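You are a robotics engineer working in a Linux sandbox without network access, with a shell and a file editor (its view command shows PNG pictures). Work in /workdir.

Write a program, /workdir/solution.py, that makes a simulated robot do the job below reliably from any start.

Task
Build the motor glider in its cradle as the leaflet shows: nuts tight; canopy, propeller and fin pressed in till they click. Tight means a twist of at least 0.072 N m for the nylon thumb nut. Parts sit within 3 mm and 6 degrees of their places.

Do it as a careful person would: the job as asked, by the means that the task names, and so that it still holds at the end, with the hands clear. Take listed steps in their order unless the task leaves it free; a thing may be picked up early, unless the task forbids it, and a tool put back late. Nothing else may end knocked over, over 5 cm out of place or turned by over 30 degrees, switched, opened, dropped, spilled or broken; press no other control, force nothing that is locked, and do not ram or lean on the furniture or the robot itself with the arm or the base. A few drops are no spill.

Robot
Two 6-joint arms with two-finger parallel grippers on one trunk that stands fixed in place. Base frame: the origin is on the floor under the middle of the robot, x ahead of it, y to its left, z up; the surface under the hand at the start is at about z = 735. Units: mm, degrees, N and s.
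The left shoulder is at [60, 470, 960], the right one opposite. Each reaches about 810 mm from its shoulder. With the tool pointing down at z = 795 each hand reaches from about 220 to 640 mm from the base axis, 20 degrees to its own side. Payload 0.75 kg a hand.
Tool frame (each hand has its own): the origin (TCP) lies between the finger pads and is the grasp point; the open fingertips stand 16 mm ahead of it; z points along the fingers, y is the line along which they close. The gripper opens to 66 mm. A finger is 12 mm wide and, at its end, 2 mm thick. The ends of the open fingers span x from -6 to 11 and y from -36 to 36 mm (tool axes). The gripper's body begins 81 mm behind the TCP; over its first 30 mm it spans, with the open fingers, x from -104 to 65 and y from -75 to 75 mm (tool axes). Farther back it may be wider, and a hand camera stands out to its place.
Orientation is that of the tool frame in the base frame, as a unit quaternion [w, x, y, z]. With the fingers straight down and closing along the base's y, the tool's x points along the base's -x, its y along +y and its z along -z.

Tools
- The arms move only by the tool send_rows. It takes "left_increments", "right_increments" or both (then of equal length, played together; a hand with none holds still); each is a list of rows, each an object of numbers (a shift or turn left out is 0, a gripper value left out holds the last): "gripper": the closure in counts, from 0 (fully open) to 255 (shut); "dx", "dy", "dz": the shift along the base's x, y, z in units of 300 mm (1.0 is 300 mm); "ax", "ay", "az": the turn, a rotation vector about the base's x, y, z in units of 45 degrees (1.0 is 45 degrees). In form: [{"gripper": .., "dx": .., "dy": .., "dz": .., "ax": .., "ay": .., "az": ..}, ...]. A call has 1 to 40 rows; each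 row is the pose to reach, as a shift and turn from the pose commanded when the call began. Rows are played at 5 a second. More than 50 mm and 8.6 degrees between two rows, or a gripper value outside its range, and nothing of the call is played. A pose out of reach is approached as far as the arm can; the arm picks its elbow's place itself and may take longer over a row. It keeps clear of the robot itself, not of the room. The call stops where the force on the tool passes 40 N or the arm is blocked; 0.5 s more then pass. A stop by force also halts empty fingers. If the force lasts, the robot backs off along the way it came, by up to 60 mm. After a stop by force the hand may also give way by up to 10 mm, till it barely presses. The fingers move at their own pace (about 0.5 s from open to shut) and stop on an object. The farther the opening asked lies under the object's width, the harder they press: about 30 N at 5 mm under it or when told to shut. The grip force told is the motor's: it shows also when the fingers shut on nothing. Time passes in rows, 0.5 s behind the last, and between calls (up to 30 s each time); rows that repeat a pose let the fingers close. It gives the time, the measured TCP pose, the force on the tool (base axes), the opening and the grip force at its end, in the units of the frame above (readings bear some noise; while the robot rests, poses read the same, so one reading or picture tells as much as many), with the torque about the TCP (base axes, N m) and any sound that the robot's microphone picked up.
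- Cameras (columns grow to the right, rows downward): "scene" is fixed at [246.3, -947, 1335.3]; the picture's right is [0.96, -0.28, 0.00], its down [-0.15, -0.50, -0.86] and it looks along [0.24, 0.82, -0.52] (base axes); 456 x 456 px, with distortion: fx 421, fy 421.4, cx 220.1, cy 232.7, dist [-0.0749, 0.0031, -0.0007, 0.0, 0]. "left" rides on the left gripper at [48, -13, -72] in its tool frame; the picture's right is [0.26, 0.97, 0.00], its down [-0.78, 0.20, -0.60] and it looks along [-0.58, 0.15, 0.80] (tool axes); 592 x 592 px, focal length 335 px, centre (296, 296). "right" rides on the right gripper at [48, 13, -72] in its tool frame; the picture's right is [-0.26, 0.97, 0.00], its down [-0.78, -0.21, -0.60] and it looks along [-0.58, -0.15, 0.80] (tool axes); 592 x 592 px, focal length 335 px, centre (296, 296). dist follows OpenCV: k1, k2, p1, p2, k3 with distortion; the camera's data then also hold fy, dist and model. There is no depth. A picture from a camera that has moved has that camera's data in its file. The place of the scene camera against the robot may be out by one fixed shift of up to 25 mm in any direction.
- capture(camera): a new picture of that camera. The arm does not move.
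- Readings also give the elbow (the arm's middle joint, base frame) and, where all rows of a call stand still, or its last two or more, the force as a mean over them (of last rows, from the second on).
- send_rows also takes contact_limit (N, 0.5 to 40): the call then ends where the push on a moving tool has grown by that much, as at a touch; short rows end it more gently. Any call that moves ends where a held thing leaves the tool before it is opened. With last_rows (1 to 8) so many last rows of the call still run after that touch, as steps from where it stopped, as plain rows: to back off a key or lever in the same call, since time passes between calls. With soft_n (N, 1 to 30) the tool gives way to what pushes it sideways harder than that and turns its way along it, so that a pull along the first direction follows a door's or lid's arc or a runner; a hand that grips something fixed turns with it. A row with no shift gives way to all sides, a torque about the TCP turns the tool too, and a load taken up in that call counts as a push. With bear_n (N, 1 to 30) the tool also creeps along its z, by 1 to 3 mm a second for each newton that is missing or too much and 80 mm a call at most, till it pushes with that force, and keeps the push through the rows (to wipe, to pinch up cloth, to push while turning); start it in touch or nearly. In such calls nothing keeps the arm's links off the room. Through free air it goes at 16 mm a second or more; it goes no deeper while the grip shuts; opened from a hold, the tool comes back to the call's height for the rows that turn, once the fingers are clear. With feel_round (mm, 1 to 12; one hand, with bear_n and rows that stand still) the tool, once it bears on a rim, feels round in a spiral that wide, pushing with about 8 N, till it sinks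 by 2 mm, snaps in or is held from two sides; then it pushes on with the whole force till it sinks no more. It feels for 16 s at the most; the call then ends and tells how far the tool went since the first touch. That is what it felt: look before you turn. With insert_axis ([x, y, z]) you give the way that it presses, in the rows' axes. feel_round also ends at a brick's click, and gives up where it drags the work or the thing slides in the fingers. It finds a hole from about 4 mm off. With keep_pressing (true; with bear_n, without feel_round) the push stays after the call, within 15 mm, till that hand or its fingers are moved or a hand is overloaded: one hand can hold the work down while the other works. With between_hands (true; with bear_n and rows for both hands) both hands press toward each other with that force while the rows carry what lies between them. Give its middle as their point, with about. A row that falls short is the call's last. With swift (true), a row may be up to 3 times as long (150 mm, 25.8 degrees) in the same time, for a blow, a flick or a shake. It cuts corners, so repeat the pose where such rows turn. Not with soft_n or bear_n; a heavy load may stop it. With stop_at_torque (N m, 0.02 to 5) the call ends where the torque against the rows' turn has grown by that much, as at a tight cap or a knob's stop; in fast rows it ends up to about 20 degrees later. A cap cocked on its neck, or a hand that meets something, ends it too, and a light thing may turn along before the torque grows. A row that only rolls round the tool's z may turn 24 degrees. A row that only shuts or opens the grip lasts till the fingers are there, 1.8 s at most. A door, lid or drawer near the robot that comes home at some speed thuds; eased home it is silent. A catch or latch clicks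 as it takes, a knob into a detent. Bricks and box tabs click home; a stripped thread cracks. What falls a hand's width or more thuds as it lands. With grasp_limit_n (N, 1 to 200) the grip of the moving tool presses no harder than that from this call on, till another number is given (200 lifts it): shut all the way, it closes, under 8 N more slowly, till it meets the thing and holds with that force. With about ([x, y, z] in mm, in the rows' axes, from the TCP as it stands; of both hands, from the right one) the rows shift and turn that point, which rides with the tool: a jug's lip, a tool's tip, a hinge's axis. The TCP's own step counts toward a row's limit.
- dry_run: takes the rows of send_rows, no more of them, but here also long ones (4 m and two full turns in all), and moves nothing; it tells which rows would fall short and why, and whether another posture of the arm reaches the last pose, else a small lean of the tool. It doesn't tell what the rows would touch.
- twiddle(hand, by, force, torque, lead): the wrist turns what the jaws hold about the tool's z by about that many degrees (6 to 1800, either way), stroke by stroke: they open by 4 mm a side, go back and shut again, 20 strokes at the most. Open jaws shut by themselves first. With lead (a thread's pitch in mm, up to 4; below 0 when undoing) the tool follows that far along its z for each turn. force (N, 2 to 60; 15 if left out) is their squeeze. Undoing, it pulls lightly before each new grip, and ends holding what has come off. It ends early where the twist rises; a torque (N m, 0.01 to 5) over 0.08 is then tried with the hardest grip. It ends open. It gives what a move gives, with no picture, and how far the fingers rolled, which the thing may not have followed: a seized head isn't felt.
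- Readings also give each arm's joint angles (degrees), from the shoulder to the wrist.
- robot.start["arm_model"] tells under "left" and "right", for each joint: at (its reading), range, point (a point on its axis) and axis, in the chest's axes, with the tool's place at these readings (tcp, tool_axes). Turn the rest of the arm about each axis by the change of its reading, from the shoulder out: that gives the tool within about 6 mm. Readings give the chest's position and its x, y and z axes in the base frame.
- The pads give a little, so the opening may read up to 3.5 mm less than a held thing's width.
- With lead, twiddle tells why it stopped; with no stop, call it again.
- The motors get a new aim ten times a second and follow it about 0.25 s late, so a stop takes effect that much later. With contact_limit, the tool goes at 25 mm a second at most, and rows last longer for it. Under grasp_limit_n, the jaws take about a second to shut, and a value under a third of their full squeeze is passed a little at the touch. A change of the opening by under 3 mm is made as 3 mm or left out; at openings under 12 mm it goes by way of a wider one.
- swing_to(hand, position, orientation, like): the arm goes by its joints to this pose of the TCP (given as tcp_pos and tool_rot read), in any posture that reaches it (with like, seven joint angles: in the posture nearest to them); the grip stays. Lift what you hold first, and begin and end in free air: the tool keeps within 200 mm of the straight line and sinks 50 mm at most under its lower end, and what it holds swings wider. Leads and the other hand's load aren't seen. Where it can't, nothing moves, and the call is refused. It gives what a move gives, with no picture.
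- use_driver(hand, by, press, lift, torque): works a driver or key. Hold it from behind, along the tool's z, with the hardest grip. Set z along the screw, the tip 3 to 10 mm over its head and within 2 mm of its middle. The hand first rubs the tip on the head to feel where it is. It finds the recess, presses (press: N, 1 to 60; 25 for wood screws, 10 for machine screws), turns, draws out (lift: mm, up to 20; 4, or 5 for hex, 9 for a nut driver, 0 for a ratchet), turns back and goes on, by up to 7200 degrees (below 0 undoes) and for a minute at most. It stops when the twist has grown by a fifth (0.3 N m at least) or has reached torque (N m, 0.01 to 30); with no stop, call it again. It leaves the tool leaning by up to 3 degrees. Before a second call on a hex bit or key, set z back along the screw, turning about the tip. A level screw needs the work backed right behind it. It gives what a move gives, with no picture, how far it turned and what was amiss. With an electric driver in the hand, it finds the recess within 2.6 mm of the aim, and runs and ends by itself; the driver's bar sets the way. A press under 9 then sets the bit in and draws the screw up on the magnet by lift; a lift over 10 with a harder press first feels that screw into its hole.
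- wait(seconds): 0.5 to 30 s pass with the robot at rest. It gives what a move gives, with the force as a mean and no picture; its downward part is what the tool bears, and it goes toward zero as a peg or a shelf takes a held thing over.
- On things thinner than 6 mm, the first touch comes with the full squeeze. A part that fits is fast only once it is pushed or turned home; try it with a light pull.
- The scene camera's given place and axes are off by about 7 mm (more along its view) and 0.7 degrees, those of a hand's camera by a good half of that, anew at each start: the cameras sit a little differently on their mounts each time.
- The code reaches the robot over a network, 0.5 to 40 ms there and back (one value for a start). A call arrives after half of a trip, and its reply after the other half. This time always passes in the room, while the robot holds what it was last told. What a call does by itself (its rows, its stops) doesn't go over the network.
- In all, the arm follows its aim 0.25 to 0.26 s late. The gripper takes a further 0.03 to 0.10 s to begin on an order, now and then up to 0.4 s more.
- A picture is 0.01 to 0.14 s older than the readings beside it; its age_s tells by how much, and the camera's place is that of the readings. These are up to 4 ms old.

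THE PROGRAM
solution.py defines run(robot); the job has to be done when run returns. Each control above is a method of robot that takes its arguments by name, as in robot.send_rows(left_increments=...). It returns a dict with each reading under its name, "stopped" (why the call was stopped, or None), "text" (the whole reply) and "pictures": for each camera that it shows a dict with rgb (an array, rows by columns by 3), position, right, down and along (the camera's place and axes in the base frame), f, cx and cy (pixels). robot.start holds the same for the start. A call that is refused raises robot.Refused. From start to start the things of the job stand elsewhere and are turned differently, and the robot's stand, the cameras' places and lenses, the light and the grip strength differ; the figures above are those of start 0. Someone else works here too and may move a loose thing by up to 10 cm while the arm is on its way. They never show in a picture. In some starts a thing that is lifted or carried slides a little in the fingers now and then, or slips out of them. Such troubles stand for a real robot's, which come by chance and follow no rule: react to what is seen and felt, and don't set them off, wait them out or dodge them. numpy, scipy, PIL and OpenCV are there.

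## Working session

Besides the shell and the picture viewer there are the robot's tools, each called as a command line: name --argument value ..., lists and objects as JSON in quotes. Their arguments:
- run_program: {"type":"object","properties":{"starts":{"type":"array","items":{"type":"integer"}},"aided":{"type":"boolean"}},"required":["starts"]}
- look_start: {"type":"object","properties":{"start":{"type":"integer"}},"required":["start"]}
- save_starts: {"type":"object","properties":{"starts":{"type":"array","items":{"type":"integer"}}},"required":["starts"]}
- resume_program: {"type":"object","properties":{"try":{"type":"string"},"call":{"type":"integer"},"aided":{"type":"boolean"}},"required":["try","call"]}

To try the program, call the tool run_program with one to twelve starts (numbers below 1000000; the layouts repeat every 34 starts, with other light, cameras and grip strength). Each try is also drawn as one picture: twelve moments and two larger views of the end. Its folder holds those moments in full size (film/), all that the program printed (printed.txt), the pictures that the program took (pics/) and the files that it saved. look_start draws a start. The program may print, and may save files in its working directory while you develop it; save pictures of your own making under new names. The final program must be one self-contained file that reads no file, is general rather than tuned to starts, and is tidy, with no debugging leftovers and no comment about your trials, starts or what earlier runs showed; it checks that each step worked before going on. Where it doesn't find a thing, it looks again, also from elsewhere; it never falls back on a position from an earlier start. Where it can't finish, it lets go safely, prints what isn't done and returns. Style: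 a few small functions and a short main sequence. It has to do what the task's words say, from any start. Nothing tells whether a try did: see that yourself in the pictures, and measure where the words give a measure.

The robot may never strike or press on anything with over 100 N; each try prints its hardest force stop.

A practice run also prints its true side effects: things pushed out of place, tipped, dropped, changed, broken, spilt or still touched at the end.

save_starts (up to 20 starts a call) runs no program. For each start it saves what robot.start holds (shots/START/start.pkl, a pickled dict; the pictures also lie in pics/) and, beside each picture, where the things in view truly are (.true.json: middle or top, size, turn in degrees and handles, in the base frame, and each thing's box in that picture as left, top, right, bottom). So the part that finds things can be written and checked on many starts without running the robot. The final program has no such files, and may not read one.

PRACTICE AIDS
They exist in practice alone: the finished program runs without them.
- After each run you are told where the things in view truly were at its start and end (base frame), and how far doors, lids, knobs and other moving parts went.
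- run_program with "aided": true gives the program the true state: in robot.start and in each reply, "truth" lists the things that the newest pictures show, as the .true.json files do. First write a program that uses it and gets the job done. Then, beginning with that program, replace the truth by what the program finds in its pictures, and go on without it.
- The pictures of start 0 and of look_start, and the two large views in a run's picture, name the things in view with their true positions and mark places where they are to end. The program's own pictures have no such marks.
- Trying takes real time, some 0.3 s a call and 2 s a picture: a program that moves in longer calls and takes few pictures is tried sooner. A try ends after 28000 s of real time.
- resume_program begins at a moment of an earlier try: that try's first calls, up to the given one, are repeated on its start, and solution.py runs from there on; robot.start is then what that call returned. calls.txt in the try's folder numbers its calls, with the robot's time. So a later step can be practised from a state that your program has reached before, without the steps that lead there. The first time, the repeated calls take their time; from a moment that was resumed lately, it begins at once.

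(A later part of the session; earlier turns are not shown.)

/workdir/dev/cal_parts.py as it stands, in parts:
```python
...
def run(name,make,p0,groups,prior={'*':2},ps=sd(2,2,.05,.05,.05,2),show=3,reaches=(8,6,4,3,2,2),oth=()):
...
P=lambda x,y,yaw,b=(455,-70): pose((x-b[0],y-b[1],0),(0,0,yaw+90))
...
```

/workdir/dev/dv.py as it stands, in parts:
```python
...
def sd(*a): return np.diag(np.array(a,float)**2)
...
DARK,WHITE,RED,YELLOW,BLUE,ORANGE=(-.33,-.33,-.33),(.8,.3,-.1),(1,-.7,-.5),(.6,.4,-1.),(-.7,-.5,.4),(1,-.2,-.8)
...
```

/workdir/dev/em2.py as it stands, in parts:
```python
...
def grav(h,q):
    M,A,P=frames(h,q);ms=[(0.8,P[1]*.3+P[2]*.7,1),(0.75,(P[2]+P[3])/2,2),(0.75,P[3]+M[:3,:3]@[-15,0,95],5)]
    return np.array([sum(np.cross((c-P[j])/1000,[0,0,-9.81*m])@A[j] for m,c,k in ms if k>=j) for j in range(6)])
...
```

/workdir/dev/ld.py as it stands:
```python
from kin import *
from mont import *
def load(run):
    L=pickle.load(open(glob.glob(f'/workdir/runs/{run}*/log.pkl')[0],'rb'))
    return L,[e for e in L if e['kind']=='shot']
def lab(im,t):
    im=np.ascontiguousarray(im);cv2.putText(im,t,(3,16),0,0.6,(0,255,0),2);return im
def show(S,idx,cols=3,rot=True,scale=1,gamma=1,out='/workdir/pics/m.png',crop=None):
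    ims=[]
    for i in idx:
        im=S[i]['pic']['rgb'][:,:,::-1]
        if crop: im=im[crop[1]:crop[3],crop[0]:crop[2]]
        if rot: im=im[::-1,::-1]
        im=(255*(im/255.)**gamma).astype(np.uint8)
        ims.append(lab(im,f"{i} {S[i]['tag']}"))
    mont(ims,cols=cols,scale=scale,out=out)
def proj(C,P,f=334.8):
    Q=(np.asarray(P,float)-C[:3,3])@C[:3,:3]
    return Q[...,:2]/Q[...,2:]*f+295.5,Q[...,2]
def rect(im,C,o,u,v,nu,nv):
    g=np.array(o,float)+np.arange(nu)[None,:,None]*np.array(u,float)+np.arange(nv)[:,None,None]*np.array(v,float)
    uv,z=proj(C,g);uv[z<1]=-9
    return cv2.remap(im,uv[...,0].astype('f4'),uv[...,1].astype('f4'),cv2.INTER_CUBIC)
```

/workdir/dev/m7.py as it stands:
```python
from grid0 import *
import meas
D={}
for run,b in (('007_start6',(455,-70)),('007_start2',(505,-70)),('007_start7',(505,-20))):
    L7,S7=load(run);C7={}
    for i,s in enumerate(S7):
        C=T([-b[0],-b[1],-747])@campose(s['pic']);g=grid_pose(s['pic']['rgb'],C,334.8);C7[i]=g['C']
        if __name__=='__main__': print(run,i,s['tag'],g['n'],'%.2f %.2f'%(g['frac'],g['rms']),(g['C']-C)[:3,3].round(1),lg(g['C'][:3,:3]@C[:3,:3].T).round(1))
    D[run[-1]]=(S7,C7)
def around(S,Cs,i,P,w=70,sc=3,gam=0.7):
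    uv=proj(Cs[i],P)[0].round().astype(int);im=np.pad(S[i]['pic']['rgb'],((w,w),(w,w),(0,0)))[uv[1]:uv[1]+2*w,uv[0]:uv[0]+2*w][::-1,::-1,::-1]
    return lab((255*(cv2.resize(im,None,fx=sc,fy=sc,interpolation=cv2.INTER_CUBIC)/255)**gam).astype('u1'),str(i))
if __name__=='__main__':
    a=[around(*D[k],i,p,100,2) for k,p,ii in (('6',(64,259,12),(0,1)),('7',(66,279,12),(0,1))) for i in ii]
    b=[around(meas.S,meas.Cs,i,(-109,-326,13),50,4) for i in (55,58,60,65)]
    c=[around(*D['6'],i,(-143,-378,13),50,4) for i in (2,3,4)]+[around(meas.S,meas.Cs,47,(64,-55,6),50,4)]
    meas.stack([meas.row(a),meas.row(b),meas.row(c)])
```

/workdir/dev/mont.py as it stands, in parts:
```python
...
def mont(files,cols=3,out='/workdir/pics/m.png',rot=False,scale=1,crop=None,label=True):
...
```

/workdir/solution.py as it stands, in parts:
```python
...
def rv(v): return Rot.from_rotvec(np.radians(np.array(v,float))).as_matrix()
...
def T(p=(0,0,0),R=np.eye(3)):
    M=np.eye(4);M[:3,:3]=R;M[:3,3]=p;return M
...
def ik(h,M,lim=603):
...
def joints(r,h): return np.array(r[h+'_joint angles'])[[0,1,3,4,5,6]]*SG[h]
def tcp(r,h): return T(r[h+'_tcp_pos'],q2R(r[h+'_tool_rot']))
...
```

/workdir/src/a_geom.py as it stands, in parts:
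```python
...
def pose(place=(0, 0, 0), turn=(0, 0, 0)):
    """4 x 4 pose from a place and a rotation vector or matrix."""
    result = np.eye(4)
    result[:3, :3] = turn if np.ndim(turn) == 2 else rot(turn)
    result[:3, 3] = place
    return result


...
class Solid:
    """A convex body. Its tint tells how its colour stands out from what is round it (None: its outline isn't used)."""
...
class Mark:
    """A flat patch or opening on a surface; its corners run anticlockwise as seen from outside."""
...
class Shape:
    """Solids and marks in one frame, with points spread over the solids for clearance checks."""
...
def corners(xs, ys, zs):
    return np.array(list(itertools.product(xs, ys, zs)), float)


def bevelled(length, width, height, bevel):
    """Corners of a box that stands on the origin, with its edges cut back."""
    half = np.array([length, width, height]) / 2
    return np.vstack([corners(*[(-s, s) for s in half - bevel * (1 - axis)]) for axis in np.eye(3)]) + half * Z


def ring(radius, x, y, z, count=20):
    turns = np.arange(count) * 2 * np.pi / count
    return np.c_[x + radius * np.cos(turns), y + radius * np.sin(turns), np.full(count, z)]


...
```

View /workdir/pics/m2.png

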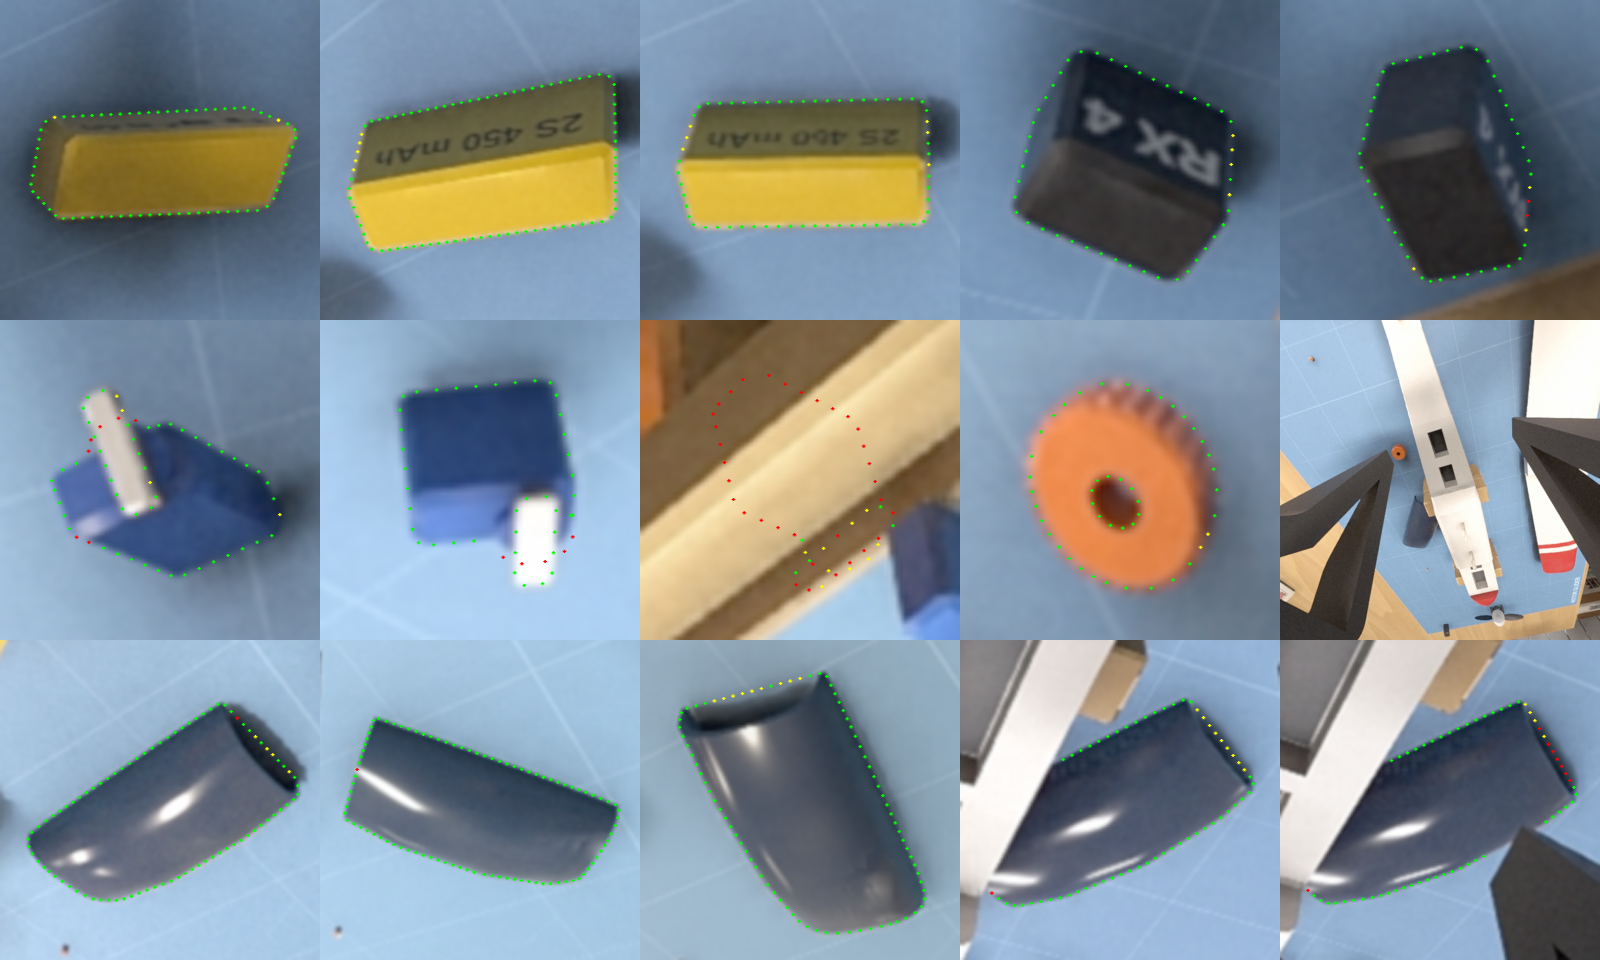

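View /workdir/pics/m.png

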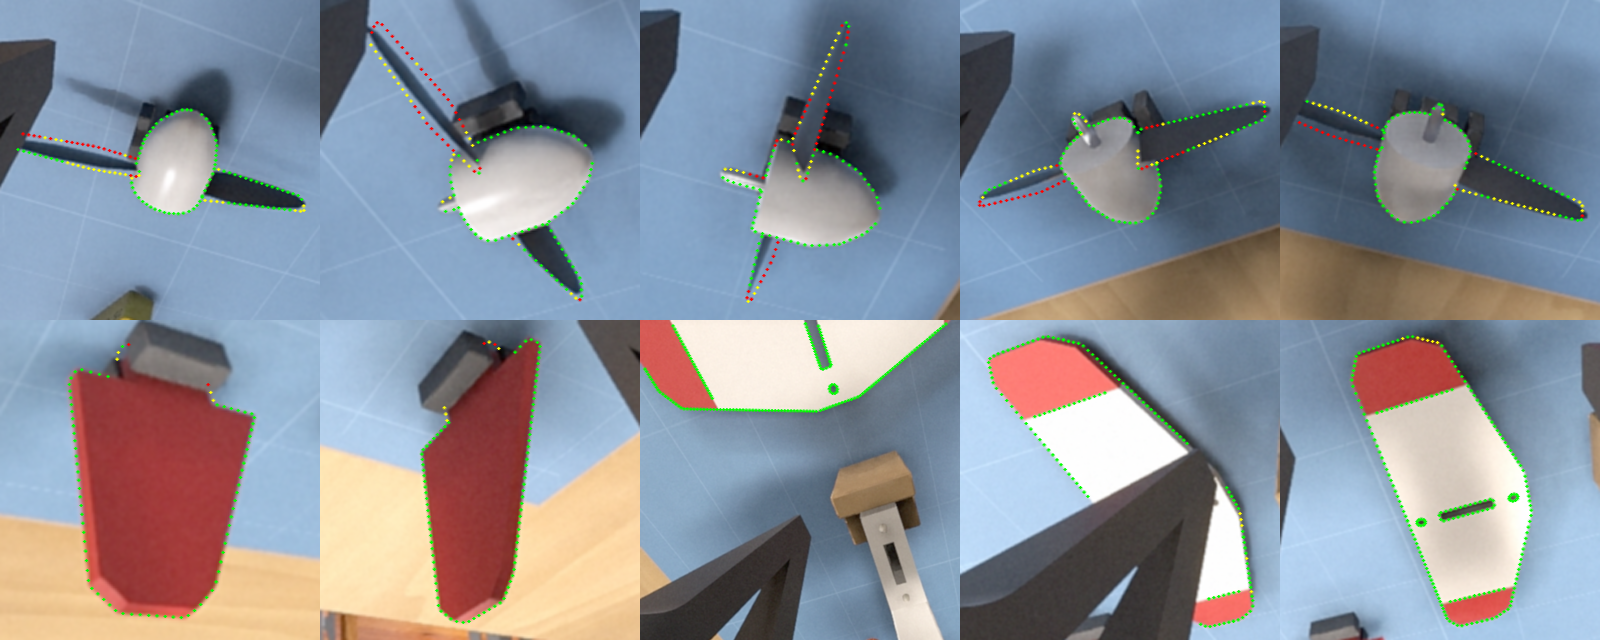

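```bash
cd /workdir/dev; cat >> cal_parts.py <<'E'
if 'c' in which:
  def rings(L,n=12): return np.vstack([ring(r,0,0,y,n)[:,[0,2,1]] for y,r in L])
  def prop(p,o):
    bl=[np.array([(x,p['yb']+s*a+t,s*b) for x,a,b in((12,p['a0'],p['b0']),(p['x1'],p['a1'],p['b1']),(p['x2'],p['a2'],p['b2'])) for s in(-1,1) for t in(-.5,.5)])*(k,1,k) for k in(-1,1)]
    return Shape([Solid(rings([(0,13),(p['y1'],13),(p['y2'],p['r2']),(p['y3'],p['r3']),(p['y4'],p['r4'])],16),WHITE),Solid(rings([(0,p['rs']),(-9,p['rs']),(p['yt'],.8)],8),WHITE)]+[Solid(b,DARK) for b in bl])
  run('prop',prop,dict(y1=16,y2=24,r2=10.7,y3=30,r3=6,y4=33,r4=1.5,rs=2,yt=-12,yb=6,a0=-3,b0=5,x1=30,a1=-2.5,b1=5.5,x2=54,a2=-.6,b2=1.6),[([26,27,28,29,30,31,32,34],pose((2,370,21)))],show=5,ps=sd(2,2,2,1,.3,1),prior={'*':2},reaches=(10,8,6,4,3,2,2))
  def servo(p,o): return Shape([Solid(bevelled(p['w'],p['l'],p['h'],p['b']),BLUE),Solid(np.vstack([ring(p['r'],0,p['y'],z,10) for z in(20,p['z0'])])),Solid(corners((-p['hl'],p['hl']),(p['y']-p['hw'],p['y']+p['hw']),(p['z0'],p['z1'])),WHITE)])
  run('servo',servo,dict(w=11,l=22,h=20,b=1.2,r=4.5,y=-5,z0=24,z1=26,hl=9,hw=2),[([55,58,60],P(346,-396,98)),([('6',2),('6',3),('6',4)],P(312,-448,48))],show=2)
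  def wing(p,o):
    def sec(x,k): return [(x,p[k+'f'],p[k+'zf']),(x,p[k+'r'],p[k+'zr']),(x,.7*p[k+'f']+.3*p[k+'r'],p[k+'zt']),(x,.92*p[k+'f']+.08*p[k+'r'],.75*p[k+'zt']+.25*p[k+'zb']),(x,.9*p[k+'f']+.1*p[k+'r'],p[k+'zb'])]
    sol=[Solid(corners((-p['bw'],p['bw']),(p['br'],p['bf']),(0,p['bh'])),WHITE)]
    for s in(-1,1): sol.append(Solid(sec(s*16,'a')+sec(s*p['x1'],'b')+sec(s*p['x2'],'c'),(1,0,-.6)))
    z=p['bh']
    return Shape(sol,[Mark(ring(p['r'],0,y,z,10),DARK) for y in(p['h1'],p['h2'])]+[Mark([(-p['aw'],p['a0'],z),(p['aw'],p['a0'],z),(0,p['a1'],z)],RED)])
  run('wing',wing,dict(bw=16,br=-39,bf=39,bh=8.8,r=2.5,h1=21,h2=-23,aw=7,a0=29,a1=37,x1=215,x2=231,af=38,ar=-39,azf=3,azr=1,azt=8,azb=0,bf_=0,cf=22,cr=-12,czf=18,czr=17,czt=20,czb=16.5,bzf=16,bzr=15,bzt=20,bzb=14.5)|{},[([40,41,42,43,44,45,46,21,47,50,52,53,18,20],pose((-115,0,12),(0,0,90)))],show=3,ps=sd(.01,.3,.3,.05,.05,.3)) if 0 else None
  def wing(p,o):
    def sec(x,k): return [(x,p[k+'f'],p[k+'zf']),(x,p[k+'r'],p[k+'zr']),(x,.7*p[k+'f']+.3*p[k+'r'],p[k+'zt']),(x,.92*p[k+'f']+.08*p[k+'r'],.75*p[k+'zt']+.25*p[k+'zb']),(x,.9*p[k+'f']+.1*p[k+'r'],p[k+'zb'])]
    sol=[Solid(corners((-p['kw'],p['kw']),(p['kr'],p['kf']),(0,p['kh'])),WHITE)]
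    for s in(-1,1): sol.append(Solid(sec(s*16,'a')+sec(s*p['x1'],'b')+sec(s*p['x2'],'c'),(1,0,-.6)))
    z=p['kh']
    return Shape(sol,[Mark(ring(p['r'],0,y,z,10),DARK) for y in(22,p['h2'])]+[Mark([(-p['aw'],p['a0'],z),(p['aw'],p['a0'],z),(0,p['a1'],z)],RED)])
  run('wing',wing,dict(kw=16,kr=-38,kf=40,kh=8.8,r=2.5,h2=-22,aw=7,a0=30,a1=38,x1=215,x2=231,af=39,ar=-38,azf=3,azr=1,azt=8,azb=0,bf=33,br=-21,cf=24,cr=-12,czf=18,czr=17,czt=20,czb=16.5,bzf=16,bzr=15,bzt=20,bzb=14.5),[([40,41,42,43,44,45,46,21,47,50,52,53,18,20],pose((-114,0,12),(0,0,90)))],show=8,ps=sd(1,.5,.01,.05,.05,.3),prior={'*':2,'x1':10},reaches=(12,10,8,6,4,3,2,2))
  mont(out,cols=5)
E
python cal_parts.py c;  python -c "
from ld import *
L,S=load('006')
show(S,[40,41,42,43,44,46],cols=3,scale=0.9,gamma=1.8,out='/workdir/pics/m2.png')"
```

```text
prop: n 1141 found 0.84 good 0.69 mad 0.35
y1=16.15(0.37) y2=23.94(0.41) r2=10.63(0.21) y3=30.02(0.35) r3=6.12(0.35) y4=33.06(1.12) r4=1.54(1.67) rs=1.79(0.11) yt=-12.05(0.88) yb=5.86(0.07) a0=-1.76(0.08) b0=3.86(0.20) x1=29.46(0.89) a1=-1.20(0.08) b1=5.88(0.16) x2=52.66(0.23) a2=-0.10(0.09) b2=1.21(0.28)
   poses [[-0.25, 0.04, 0.85, -1.99, 4.71, -0.49]]
servo: n 261 found 0.98 good 0.90 mad 0.19
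w=11.03(0.28) l=21.72(0.21) h=20.62(0.26) b=1.40(0.21) r=4.50(2.00) y=-4.77(0.12) z0=24.77(0.33) z1=25.40(0.27) hl=8.96(0.16) hw=2.40(0.12)
   poses [[0.13, -0.03, -0.0, 0.0, -0.0, -0.04], [0.1, -0.26, -0.01, -0.0, 0.0, 0.04]]
wing: n 3361 found 0.86 good 0.84 mad 0.13
kw=16.06(0.05) kr=-38.08(0.10) kf=40.13(0.10) kh=8.98(0.07) r=2.37(0.05) h2=-21.97(0.12) aw=6.94(0.19) a0=30.05(0.12) a1=37.83(0.22) x1=218.71(0.33) x2=231.00(0.11) af=40.13(0.09) ar=-38.18(0.09) azf=2.15(0.11) azr=1.24(0.08) azt=11.11(0.39) azb=-0.12(1.91) bf=32.78(0.10) br=-21.02(0.10) cf=27.16(0.42) cr=-11.08(0.40) czf=16.84(0.77) czr=14.56(0.25) czt=18.37(0.28) czb=16.52(1.07) bzf=15.49(0.20) bzr=14.76(0.11) bzt=21.32(0.94) bzb=14.94(1.91)
   poses [[-0.01, 0.04, -0.0, 0.02, 0.0, -0.02]]
```

View /workdir/pics/m.png

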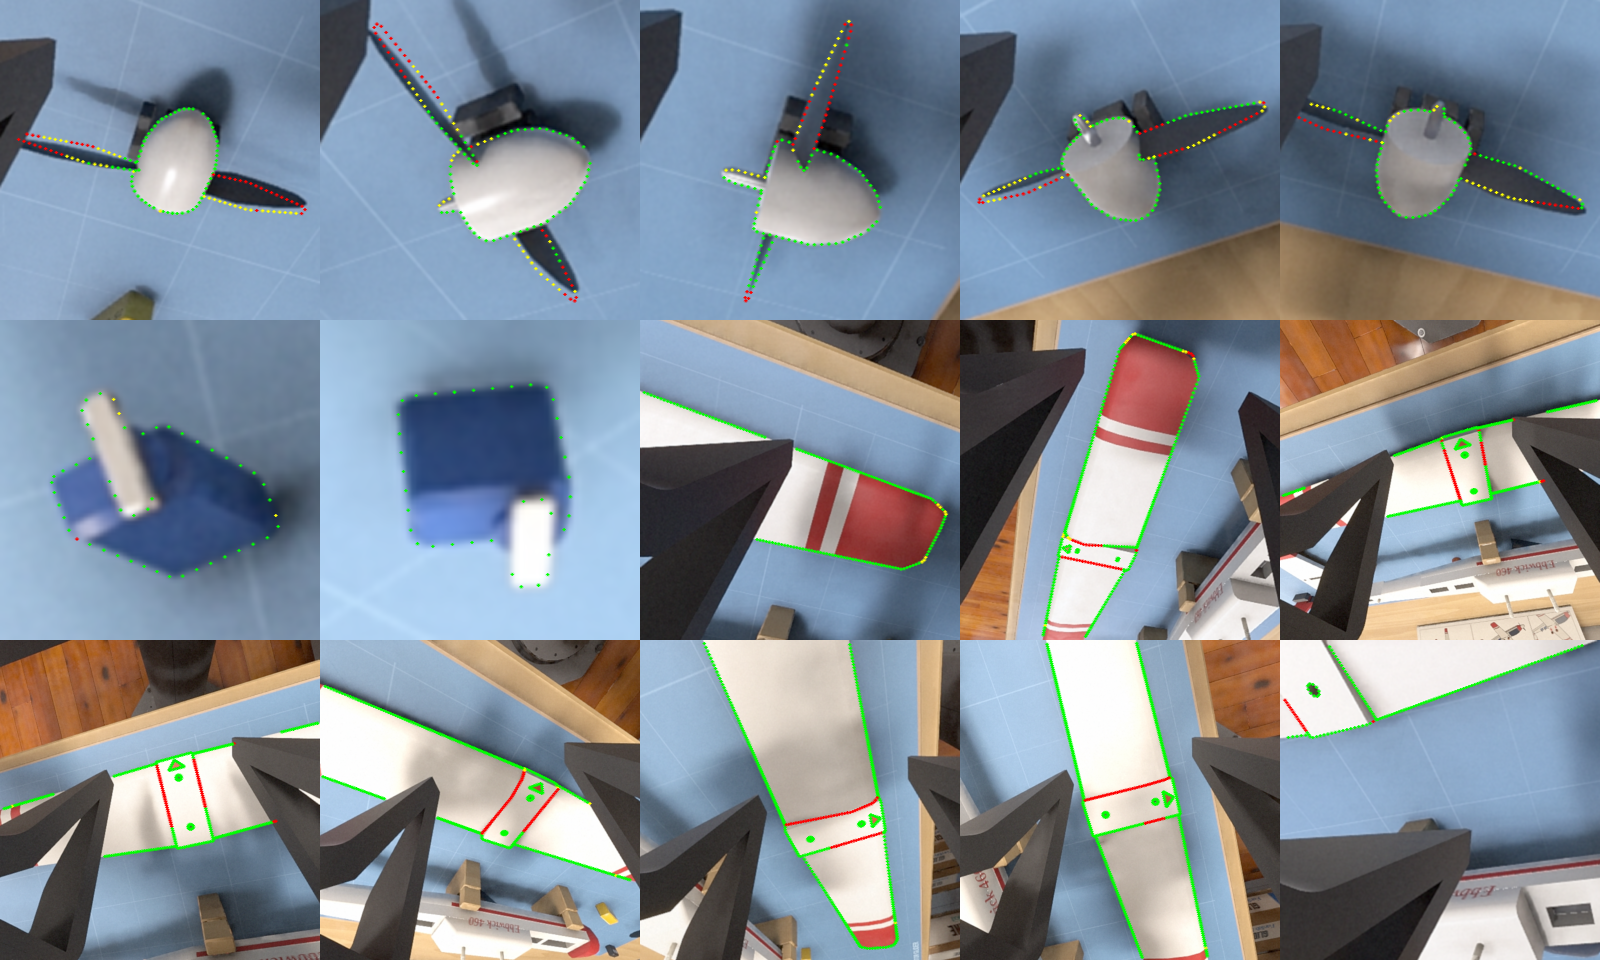

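View /workdir/pics/m2.png

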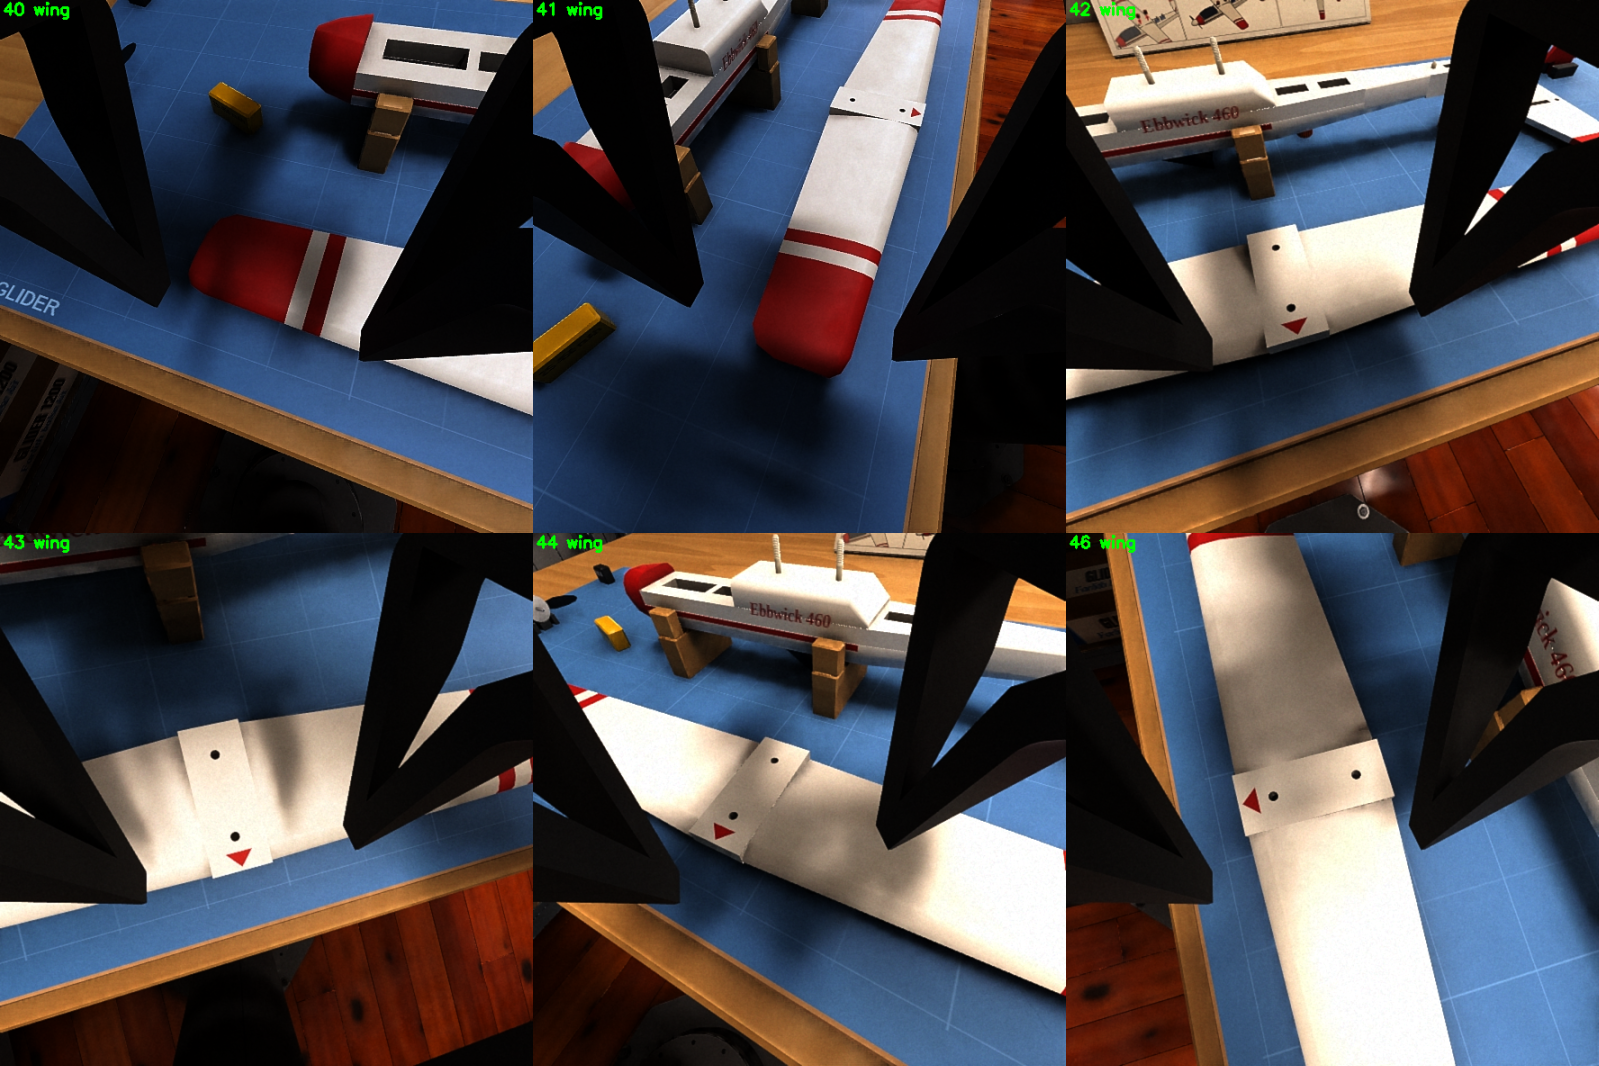

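```bash
cd /workdir/dev; python - <<'E'
import json
for k in range(0,34,3):
    print([(t['centre'],t['size'],t['yaw'],t['tilt'],t['foot_top_z']) for t in json.load(open(f'../shots/{k}/pics/000_scene.true.json'))['things'] if 'prop' in t['name']])
E
cat >> cal_parts.py <<'E'
if 'd' in which:
  def rings(L,n=12): return np.vstack([ring(r,0,0,y,n)[:,[0,2,1]] for y,r in L])
  def prop(p,o):
    bl=[np.array([(x,p['yb']+s*a+t,s*b) for x,a,b in((12,p['a0'],p['b0']),(p['x1'],p['a1'],p['b1']),(p['x2'],p['a2'],p['b2'])) for s in(-1,1) for t in(-.5,.5)])*(k,1,k) for k in(-1,1)]
    return Shape([Solid(rings([(0,13),(p['y1'],13),(p['y2'],p['r2']),(p['y3'],p['r3']),(p['y4'],p['r4'])],16),WHITE),Solid(rings([(0,p['rs']),(-9,p['rs']),(p['yt'],.8)],8),WHITE)]+[Solid(b,DARK) for b in bl])
  for roll,a in ((9,-1),(-9,1)):
   run('prop',prop,dict(y1=16,y2=24,r2=10.7,y3=30,r3=6,y4=33,r4=1.5,rs=2,yt=-12,yb=6,a0=3*a,b0=5,x1=30,a1=2.5*a,b1=5.5,x2=54,a2=.6*a,b2=1.6),[([26,27,28,29,30,31,32,34],pose((2,370,21),(0,roll,0)))],show=5,ps=sd(2,2,2,1,5,1),prior={'*':2},reaches=(10,8,6,4,3,2,2))
  mont(out,cols=5)
E
python cal_parts.py d
```

```text
[([457.0, 311.0, 768.0], [108.0, 26.0, 45.0], -180.0, 90, [747.0, 789.0])]
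[([557.0, 361.0, 768.0], [108.0, 26.0, 45.0], -180.0, 90, [747.0, 789.0])]
[([457.0, 311.0, 768.0], [108.0, 26.0, 45.0], -180.0, 90, [747.0, 789.0])]
[([557.0, 361.0, 768.0], [108.0, 26.0, 45.0], -180.0, 90, [747.0, 789.0])]
[([557.0, 361.0, 768.0], [108.0, 26.0, 45.0], -180.0, 90, [747.0, 789.0])]
[([557.0, 361.0, 768.0], [108.0, 26.0, 45.0], -180.0, 90, [747.0, 789.0])]
[([507.0, 311.0, 768.0], [108.0, 26.0, 45.0], -180.0, 90, [747.0, 789.0])]
[([557.0, 361.0, 768.0], [108.0, 26.0, 45.0], -180.0, 90, [747.0, 789.0])]
[([557.0, 361.0, 768.0], [108.0, 26.0, 45.0], -180.0, 90, [747.0, 789.0])]
[([557.0, 461.0, 768.0], [108.0, 26.0, 45.0], -180.0, 90, [747.0, 789.0])]
[([507.0, 361.0, 768.0], [108.0, 26.0, 45.0], -180.0, 90, [747.0, 789.0])]
[([557.0, 361.0, 768.0], [108.0, 26.0, 45.0], -180.0, 90, [747.0, 789.0])]
prop: n 1143 found 0.91 good 0.79 mad 0.30
y1=16.60(0.36) y2=24.06(0.41) r2=10.67(0.21) y3=30.19(0.36) r3=6.08(0.36) y4=33.13(1.11) r4=1.58(1.67) rs=1.70(0.12) yt=-12.40(0.98) yb=6.14(0.06) a0=-1.91(0.08) b0=3.81(0.19) x1=29.12(0.78) a1=-1.69(0.07) b1=5.61(0.12) x2=52.85(0.16) a2=-0.25(0.07) b2=2.21(0.15)
   poses [[-0.05, -0.12, 0.15, -0.31, -0.52, 0.08]]
prop: n 1157 found 0.78 good 0.65 mad 0.34
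y1=16.41(0.37) y2=24.05(0.40) r2=10.66(0.21) y3=30.15(0.35) r3=6.11(0.35) y4=33.11(1.11) r4=1.57(1.67) rs=1.45(0.12) yt=-11.51(0.99) yb=6.47(0.09) a0=2.78(0.09) b0=-2.95(0.21) x1=28.95(0.96) a1=-1.24(0.14) b1=6.35(0.17) x2=53.67(0.20) a2=0.21(0.09) b2=2.70(0.30)
   poses [[0.05, -0.08, 0.32, -0.88, 15.92, 0.32]]
```

View /workdir/pics/m.png

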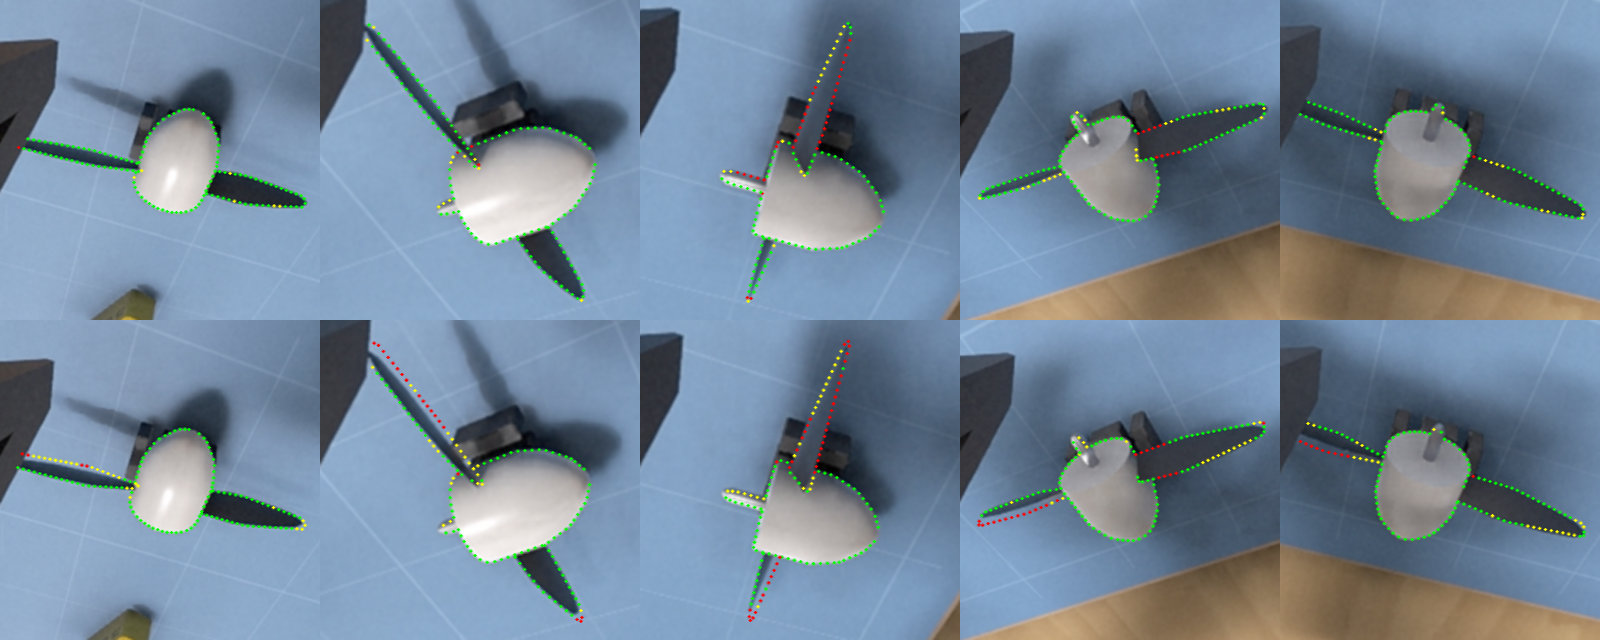

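```bash
cd /workdir/dev
cat > sag.py <<'E'
from ld import *
from em2 import grav
from scipy.optimize import least_squares
for run in ('006','007_start2','007_start6','007_start7','005'):
  try: L,S=load(run)
  except Exception as e: print(run,e);continue
  for h in('left','right'):
    M=[e for e in L if e['kind']=='move' and e['h']==h and not e['r']['stopped']]
    if len(M)<4: continue
    Q=np.array([ik(h,tcp(e['r'],h),610) if ik(h,tcp(e['r'],h),610) is not None else joints(e['r'],h) for e in M]);G=np.array([grav(h,q) for q in Q]);dq=np.diff(Q,axis=0,prepend=Q[:1])
    def qc(p): 
        o=[ik(h,T(e['cmd'][:3,3]+p[:3],rv(p[3:6])@e['cmd'][:3,:3]),605.7) for e in M];return np.array([q if q is not None else np.full(6,np.nan) for q in o])
    def res(p):
        r=qc(p)-Q-p[6:12]*G-p[12:18]*np.sign(dq);r[np.abs(dq)<2]=0;return np.r_[np.nan_to_num(r).ravel(),p*.01]
    s=least_squares(res,np.zeros(18),loss='soft_l1',f_scale=.2);p=s.x;r=res(p)[:-18].reshape(-1,6)
    print(run,h,len(M),'c0',p[:6],'\n   k',p[6:12],'h',p[12:],'res',np.array([1.48*np.median(np.abs(c[c!=0])) if c.any() else 0 for c in r.T]),'G',np.abs(G).mean(0))
E
python sag.py; cat /workdir/solution.py; cat ../runs/008*/printed.txt | head -60
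```

```text
006 left 40 c0 [ 0.08 -0.16  8.61 -0.63 -0.07 -0.3 ] 
   k [ 0.   -0.12 -0.19  2.94  1.12 20.49] h [0.06 0.74 0.62 0.1  0.26 0.15] res [0.23 0.54 0.94 0.69 1.32 0.59] G [0.   6.5  3.07 0.11 0.11 0.  ]
006 right 50 c0 [-1.46  0.29  7.74  1.02  0.29 -0.18] 
   k [-0.   -0.16 -0.08  0.69  2.75 67.84] h [ 0.15  0.76 -0.11  0.1  -0.11  0.38] res [0.39 0.81 0.79 0.67 1.21 0.42] G [0.   6.47 2.95 0.08 0.1  0.  ]
007_start2 left 5 c0 [  7.36  -4.97 -14.4   -0.48   0.59   0.01] 
   k [-0.    0.49 -0.95  4.61 -5.05  3.11] h [-0.37 -0.01  2.76 -0.25  1.16 -0.29] res [0.06 0.23 0.06 0.03 0.05 0.41] G [0.   6.87 3.25 0.12 0.08 0.  ]
007_start2 right 42 c0 [-2.47 -0.99  9.16  0.69 -0.07  0.13] 
   k [-0.   -0.24  0.04  5.49 -2.2  -2.26] h [-0.05  0.36  0.38  0.31  0.32 -0.22] res [0.15 0.31 0.42 0.11 0.23 0.16] G [0.   6.73 3.22 0.08 0.24 0.01]
007_start6 left 5 c0 [ 3.27 -6.12  5.39 -1.63 -0.93  0.06] 
   k [-0.   -0.03 -0.39  6.9  -9.98  8.42] h [-0.1   0.43  0.98  0.31 -0.41 -0.08] res [0.16 0.15 0.02 0.09 0.05 0.21] G [0.   6.49 3.21 0.11 0.09 0.  ]
007_start6 right 42 c0 [ 1.03 -2.55 16.51 -0.75  1.16  2.02] 
   k [-0.   -0.27  0.32 -6.76 -6.41  2.83] h [ 1.09  0.41 -0.02 -1.63 -1.63  0.42] res [0.11 0.53 0.07 0.01 0.03 1.36] G [0.   6.12 3.19 0.07 0.23 0.  ]
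007_start7 left 5 c0 [ 8.   -3.86  2.6  -1.03 -1.67  0.02] 
   k [  0.     0.06  -0.61   0.25 -15.85  -0.37] h [-0.18  0.54  1.07 -0.21 -0.21  0.01] res [0.16 0.31 0.04 0.   0.06 0.04] G [0.   6.48 3.22 0.12 0.08 0.  ]
007_start7 right 43 c0 [-7.53 -1.22  9.79  0.75  0.2   0.13] 
   k [-0.   -0.3   0.29  6.96 -6.29 -4.45] h [ 0.22  0.58 -0.17 -1.08 -1.27 -0.68] res [0.11 0.05 0.04 0.04 0.2  1.4 ] G [0.   6.71 3.22 0.08 0.23 0.01]
005 'kind'
import numpy as np, pickle, time, os
from scipy.spatial.transform import Rotation as Rot
np.set_printoptions(precision=2,suppress=True,linewidth=170)
DOWN=np.diag([-1.,1,-1])
def q2R(q): return Rot.from_quat([q[1],q[2],q[3],q[0]]).as_matrix()
def R2q(R):
    q=Rot.from_matrix(R).as_quat(); return [float(q[3]),float(q[0]),float(q[1]),float(q[2])]
def rv(v): return Rot.from_rotvec(np.radians(np.array(v,float))).as_matrix()
def lg(R): return np.degrees(Rot.from_matrix(R).as_rotvec())
def rx(a): return rv([a,0,0])
def ry(a): return rv([0,a,0])
def rz(a): return rv([0,0,a])
def T(p=(0,0,0),R=np.eye(3)):
    M=np.eye(4);M[:3,:3]=R;M[:3,3]=p;return M
inv=np.linalg.inv
def ori(yaw=0,pitch=0,roll=0): return rz(yaw)@ry(-pitch)@rx(roll)@DOWN
SH={'left':np.array([60.,470,960]),'right':np.array([60.,-470,960])}
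SG={'left':np.array([-1,1,1,-1,1,-1.]),'right':np.ones(6)}
LO=np.array([-175,-104,2,-175,-105,-175.]);HI=np.array([175,70,178,175,126,175.])
def fk(h,q):
    R=rz(q[0])@ry(q[1]);p=SH[h]+R@[59.55,0,300];R=R@ry(q[2]);p=p+R@[0,0,300]
    R=R@rz(q[3])@ry(q[4])@rz(q[5]);return T(p+199.8*R[:,2],R)
def ik(h,M,lim=603):
    w=M[:3,3]-199.8*M[:3,2]-SH[h];d=np.linalg.norm(w)
    if d>lim or d<150: return None
    a=np.hypot(59.55,300);b=np.degrees(np.arctan2(59.55,300))
    q0=np.degrees(np.arctan2(w[1],w[0]))
    e=np.degrees(np.arccos((d*d-a*a-300**2)/(2*a*300)))
    q1=np.degrees(np.arctan2(np.hypot(w[0],w[1]),w[2])-np.arccos((d*d+a*a-300**2)/(2*a*d)))-b
    q2=e+b
    N=(rz(q0)@ry(q1+q2)).T@M[:3,:3]
    q=np.array([q0,q1,q2,np.degrees(np.arctan2(N[1,2],N[0,2])),np.degrees(np.arccos(np.clip(N[2,2],-1,1))),np.degrees(np.arctan2(N[2,1],-N[2,0]))])
    return q if np.all(q>LO+3) and np.all(q<HI-3) else None
def joints(r,h): return np.array(r[h+'_joint angles'])[[0,1,3,4,5,6]]*SG[h]
def tcp(r,h): return T(r[h+'_tcp_pos'],q2R(r[h+'_tool_rot']))
def campose(p): return T(p['position'],np.array([p['right'],p['down'],p['along']]).T)
LOG=[]
class Arm:
    def __init__(s,robot,h):
        s.r=robot;s.h=h;s.last=robot.start;s.cmd=tcp(robot.start,h)
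    def move(s,M,g=None,step=30,hold=2,check=True,**kw):
        d=M[:3,3]-s.cmd[:3,3]; w=lg(M[:3,:3]@s.cmd[:3,:3].T)
        n=max(1,int(np.ceil(max(np.linalg.norm(d)/step,np.linalg.norm(w)/7))))
        rows=[]
        for i in list(range(1,n+1))+[n]*hold:
            a=d*i/n;b=w*i/n
            if check and ik(s.h,T(s.cmd[:3,3]+a,rv(b)@s.cmd[:3,:3]),605) is None: print('path bad');return None
            r=dict(zip(('dx','dy','dz','ax','ay','az'),map(float,np.r_[a/300,b/45])))
            if g is not None: r['gripper']=g
            rows.append(r)
        s.last=s.r.send_rows(**{s.h+'_increments':rows},**kw);s.cmd=M.copy()
        LOG.append(dict(kind='move',h=s.h,cmd=M.copy(),r=s.last))
        if s.last['stopped']: print(s.last['stopped'])
        return s.last
    def shot(s,tag=''):
        r=s.r.capture(camera=s.h); LOG.append(dict(kind='shot',h=s.h,tag=tag,pic=r['pictures'][s.h],r=s.last,cmd=s.cmd.copy(),truth=r.get('truth'))); return r
    def up(s,z=960):
        M=s.cmd.copy()
        if M[2,3]<z:
            M[2,3]=z
            while ik(s.h,M) is None: M[:2,3]+=(SH[s.h]-M[:3,3])[:2]*0.01
            s.move(M,hold=0)
    def look(s,target,az,el,zmin,tag='',dist=110):
        al=np.array([np.cos(np.radians(az))*np.cos(np.radians(el)),np.sin(np.radians(az))*np.cos(np.radians(el)),-np.sin(np.radians(el))])
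        R=ori(az,53-el)
        for dd in np.arange(dist,260,5.):
            p=np.array(target)-al*dd-R@np.array([48,0,-72])
            if p[2]>=zmin and ik(s.h,T(p,R),598) is not None:
                if s.move(T(p,R)) is None: return
                return s.shot(tag)
        print('no view',tag,az,el)
def run(robot):
    L=Arm(robot,'left');R=Arm(robot,'right')
    M=T([520,-330,900],ori(20,20));R.move(M,hold=3)
    def st(tag,r):
        LOG.append(dict(kind='x',tag=tag,r=r));print(tag,r['time'],r['right_tcp_pos'],lg(q2R(r['right_tool_rot'])@M[:3,:3].T).round(1),r['right_wrist_force'],r['stopped'] or '',[(k,v) for k,v in r.items() if not k.startswith(('left','right_','chest','time','text','stopped','pictures','right joints'))] or '')
    go=lambda rows,**k:robot.send_rows(right_increments=rows,**k)
    for k in range(5): st('zero',go([dict(dx=0)]))
    for k in range(3): st('zero5',go([dict(dx=0)]*5))
    for k in range(8): st('tiny',go([dict(dz=-.1/300)]))
    for k in range(8): st('1mm',go([dict(dz=-1/300)]))
    for k in range(6): st('1mm h3',go([dict(dz=-1/300)]*4))
    for k in range(4): st('grip',go([dict(gripper=255-k*40)]))
    R.cmd=M@np.eye(4);R.cmd[2,3]-=14.8
    R.move(T([350,-450,790],ori(20,20)),g=255);st('low',R.last)
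    st('touch',go([dict(dz=-4*k/300) for k in range(1,13)],contact_limit=4))
    st('zero',go([dict(dx=0)]*2))
    st('-2',go([dict(dz=-2/300)]*2))
    st('-2',go([dict(dz=-2/300)]*2))
    st('-4',go([dict(dz=-4/300)]*2))
    st('+4',go([dict(dz=4/300)]*2))
    st('+4',go([dict(dz=4/300)]*2))
    st('+4',go([dict(dz=4/300)]*2))
    st('+4',go([dict(dz=4/300)]*2))
    st('bear',go([dict(dz=0)]*5,bear_n=5,insert_axis=[0,0,-1]))
    st('zero',go([dict(dx=0)]*2))
    st('+20',go([dict(dz=20/300)]*2))
    pickle.dump(LOG,open('log.pkl','wb'))
zero 4.1 [518.6, -330.8, 906.6] [0.9 0.4 0. ] [0.9, 0.8, 0.3]  
zero 4.8 [518.5, -330.8, 906.4] [0.8 0.5 0. ] [-1.0, 0.9, 1.0]  
zero 5.5 [518.4, -330.8, 906.3] [0.8 0.5 0. ] [-0.4, 0.4, 0.9]  
zero 6.2 [518.5, -330.9, 906.0] [0.8 0.5 0. ] [-0.6, 0.5, 0.1]  
zero 6.9 [518.5, -331.0, 905.9] [0.8 0.5 0. ] [0.8, 0.6, 1.9]  
zero5 8.5 [518.4, -331.0, 905.6] [0.8 0.5 0. ] [-1.3, -0.2, 0.3]  
zero5 10.0 [518.3, -330.9, 905.3] [0.8 0.6 0.1] [-0.3, 0.1, 0.4]  
zero5 11.5 [518.2, -331.0, 905.1] [0.9 0.6 0.1] [-0.7, -0.5, 0.6]  
tiny 12.2 [518.3, -331.0, 905.0] [0.8 0.6 0.1] [0.3, -0.5, 0.7]  
tiny 12.9 [518.3, -331.0, 904.9] [0.9 0.6 0.1] [0.7, 0.2, 1.5]  
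tiny 13.6 [518.8, -330.8, 905.0] [0.9 0.4 0. ] [0.3, 0.4, 1.7]  
tiny 14.4 [518.7, -330.9, 904.8] [0.9 0.4 0. ] [0.9, 0.1, 1.7]  
tiny 15.1 [518.5, -331.0, 904.8] [0.9 0.4 0. ] [0.2, 0.0, 0.6]  
tiny 15.8 [518.4, -331.0, 904.6] [0.8 0.5 0. ] [-0.3, -0.1, 0.8]  
tiny 16.5 [519.1, -330.9, 903.8] [0.9 0.3 0. ] [0.4, 0.0, 1.6]  
tiny 17.2 [519.0, -331.0, 903.6] [0.9 0.4 0. ] [0.0, 0.7, 0.2]  
1mm 17.9 [519.0, -330.7, 902.7] [0.9 0.3 0. ] [1.0, -0.4, 1.2]  
1mm 18.7 [518.9, -330.8, 902.5] [0.9 0.3 0. ] [0.9, 0.2, 1.4]  
1mm 19.4 [519.1, -330.8, 901.1] [0.9 0.3 0. ] [0.2, 0.1, 0.8]  
1mm 20.1 [519.0, -330.8, 900.7] [0.9 0.3 0. ] [0.6, 0.2, -0.1]  
1mm 20.8 [519.0, -330.8, 899.1] [0.9 0.3 0. ] [0.3, -0.5, 1.4]  
1mm 21.5 [519.0, -330.8, 898.7] [0.9 0.3 0. ] [0.6, 0.5, 1.3]  
1mm 22.2 [519.3, -330.6, 897.4] [0.9 0.3 0. ] [0.3, -0.1, 0.4]  
1mm 23.0 [518.8, -331.0, 896.0] [0.9 0.3 0. ] [0.4, 0.0, 1.7]  
1mm h3 24.3 [519.0, -330.8, 894.5] [0.9 0.4 0. ] [0.3, 0.3, 0.4]  
1mm h3 25.6 [518.6, -331.0, 893.2] [ 0.9  0.4 -0.1] [0.5, 1.0, 0.5]  
1mm h3 26.9 [518.5, -331.0, 892.2] [ 0.9  0.4 -0.1] [0.2, -0.1, 0.5]  
1mm h3 28.2 [518.7, -331.0, 891.4] [ 0.9  0.4 -0.1] [-0.2, 0.6, 0.4]  
1mm h3 29.6 [518.6, -331.0, 891.2] [ 0.9  0.4 -0.1] [-0.4, 0.1, 0.2]  
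1mm h3 30.9 [519.1, -330.9, 890.8] [ 0.9  0.3 -0.1] [0.6, -0.2, 0.7]  
grip 32.0 [518.6, -330.2, 890.6] [0.9 0.4 0.3] [0.5, -0.1, 0.6]  
grip 32.9 [518.5, -330.1, 890.4] [0.9 0.4 0.3] [0.0, 0.1, 0.3]  
grip 33.8 [518.4, -330.2, 890.2] [0.9 0.4 0.3] [0.8, 0.3, 0.7]  
grip 34.7 [518.5, -330.2, 889.9] [0.9 0.4 0.3] [0.0, 0.3, -0.2]  
low 37.2 [345.8, -449.7, 793.0] [1.4 0.8 0.4] [1.9, 0.7, -1.1]  
touch 40.5 [348.1, -450.5, 751.5] [1.1 0.1 0.5] [0.1, -1.0, 4.4] stopped in row 12 (right hand): the force on the tool changed by as much as was asked; the commanded pose now lies on the row's line, as far along as the tool got 
zero 41.5 [348.1, -450.5, 751.5] [1.  0.1 0.6] [-1.6, -1.1, 2.4]  
-2 42.4 [348.6, -450.9, 751.5] [ 1.1 -0.2  0.6] [-6.3, -0.5, 11.6]  
-2 43.3 [348.8, -450.9, 751.7] [ 1.  -0.4  0.5] [-8.5, -1.3, 16.6]  
-4 44.5 [347.7, -448.7, 751.6] [ 0.8 -0.8  0.8] [-0.9, 2.1, 5.5] stopped in row 2 (right hand): the force on the tool passed its limit at 44 N (the readings are from after the stop); the commanded pose is now the measured one [('stops so far', '1, the hardest at 44 N')]
+4 45.5 [346.5, -451.1, 752.4] [ 0.7 -0.5  0.6] [0.2, -0.2, -1.4]  [('stops so far', '1, the hardest at 44 N')]
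+4 46.4 [347.5, -451.0, 756.9] [ 0.7 -0.7  0.7] [0.1, 0.6, -1.1]  [('stops so far', '1, the hardest at 44 N')]
+4 47.3 [347.2, -451.0, 760.4] [ 0.7 -0.6  0.7] [1.1, -0.9, -1.3]  [('stops so far', '1, the hardest at 44 N')]
+4 48.2 [347.6, -451.2, 764.5] [ 0.7 -0.6  0.7] [0.7, 1.3, -0.9]  [('stops so far', '1, the hardest at 44 N')]
bear 49.7 [348.7, -451.4, 757.6] [ 0.7 -0.9  0.2] [-0.7, 0.2, 0.4]  [('stops so far', '1, the hardest at 44 N')]
zero 50.6 [348.9, -451.4, 757.6] [ 0.9 -1.   0.1] [-0.5, 0.1, 1.4]  [('stops so far', '1, the hardest at 44 N')]
+20 51.6 [347.9, -451.3, 774.7] [ 1.  -0.4  0.3] [1.0, -0.6, -0.4]  [('stops so far', '1, the hardest at 44 N')]
```

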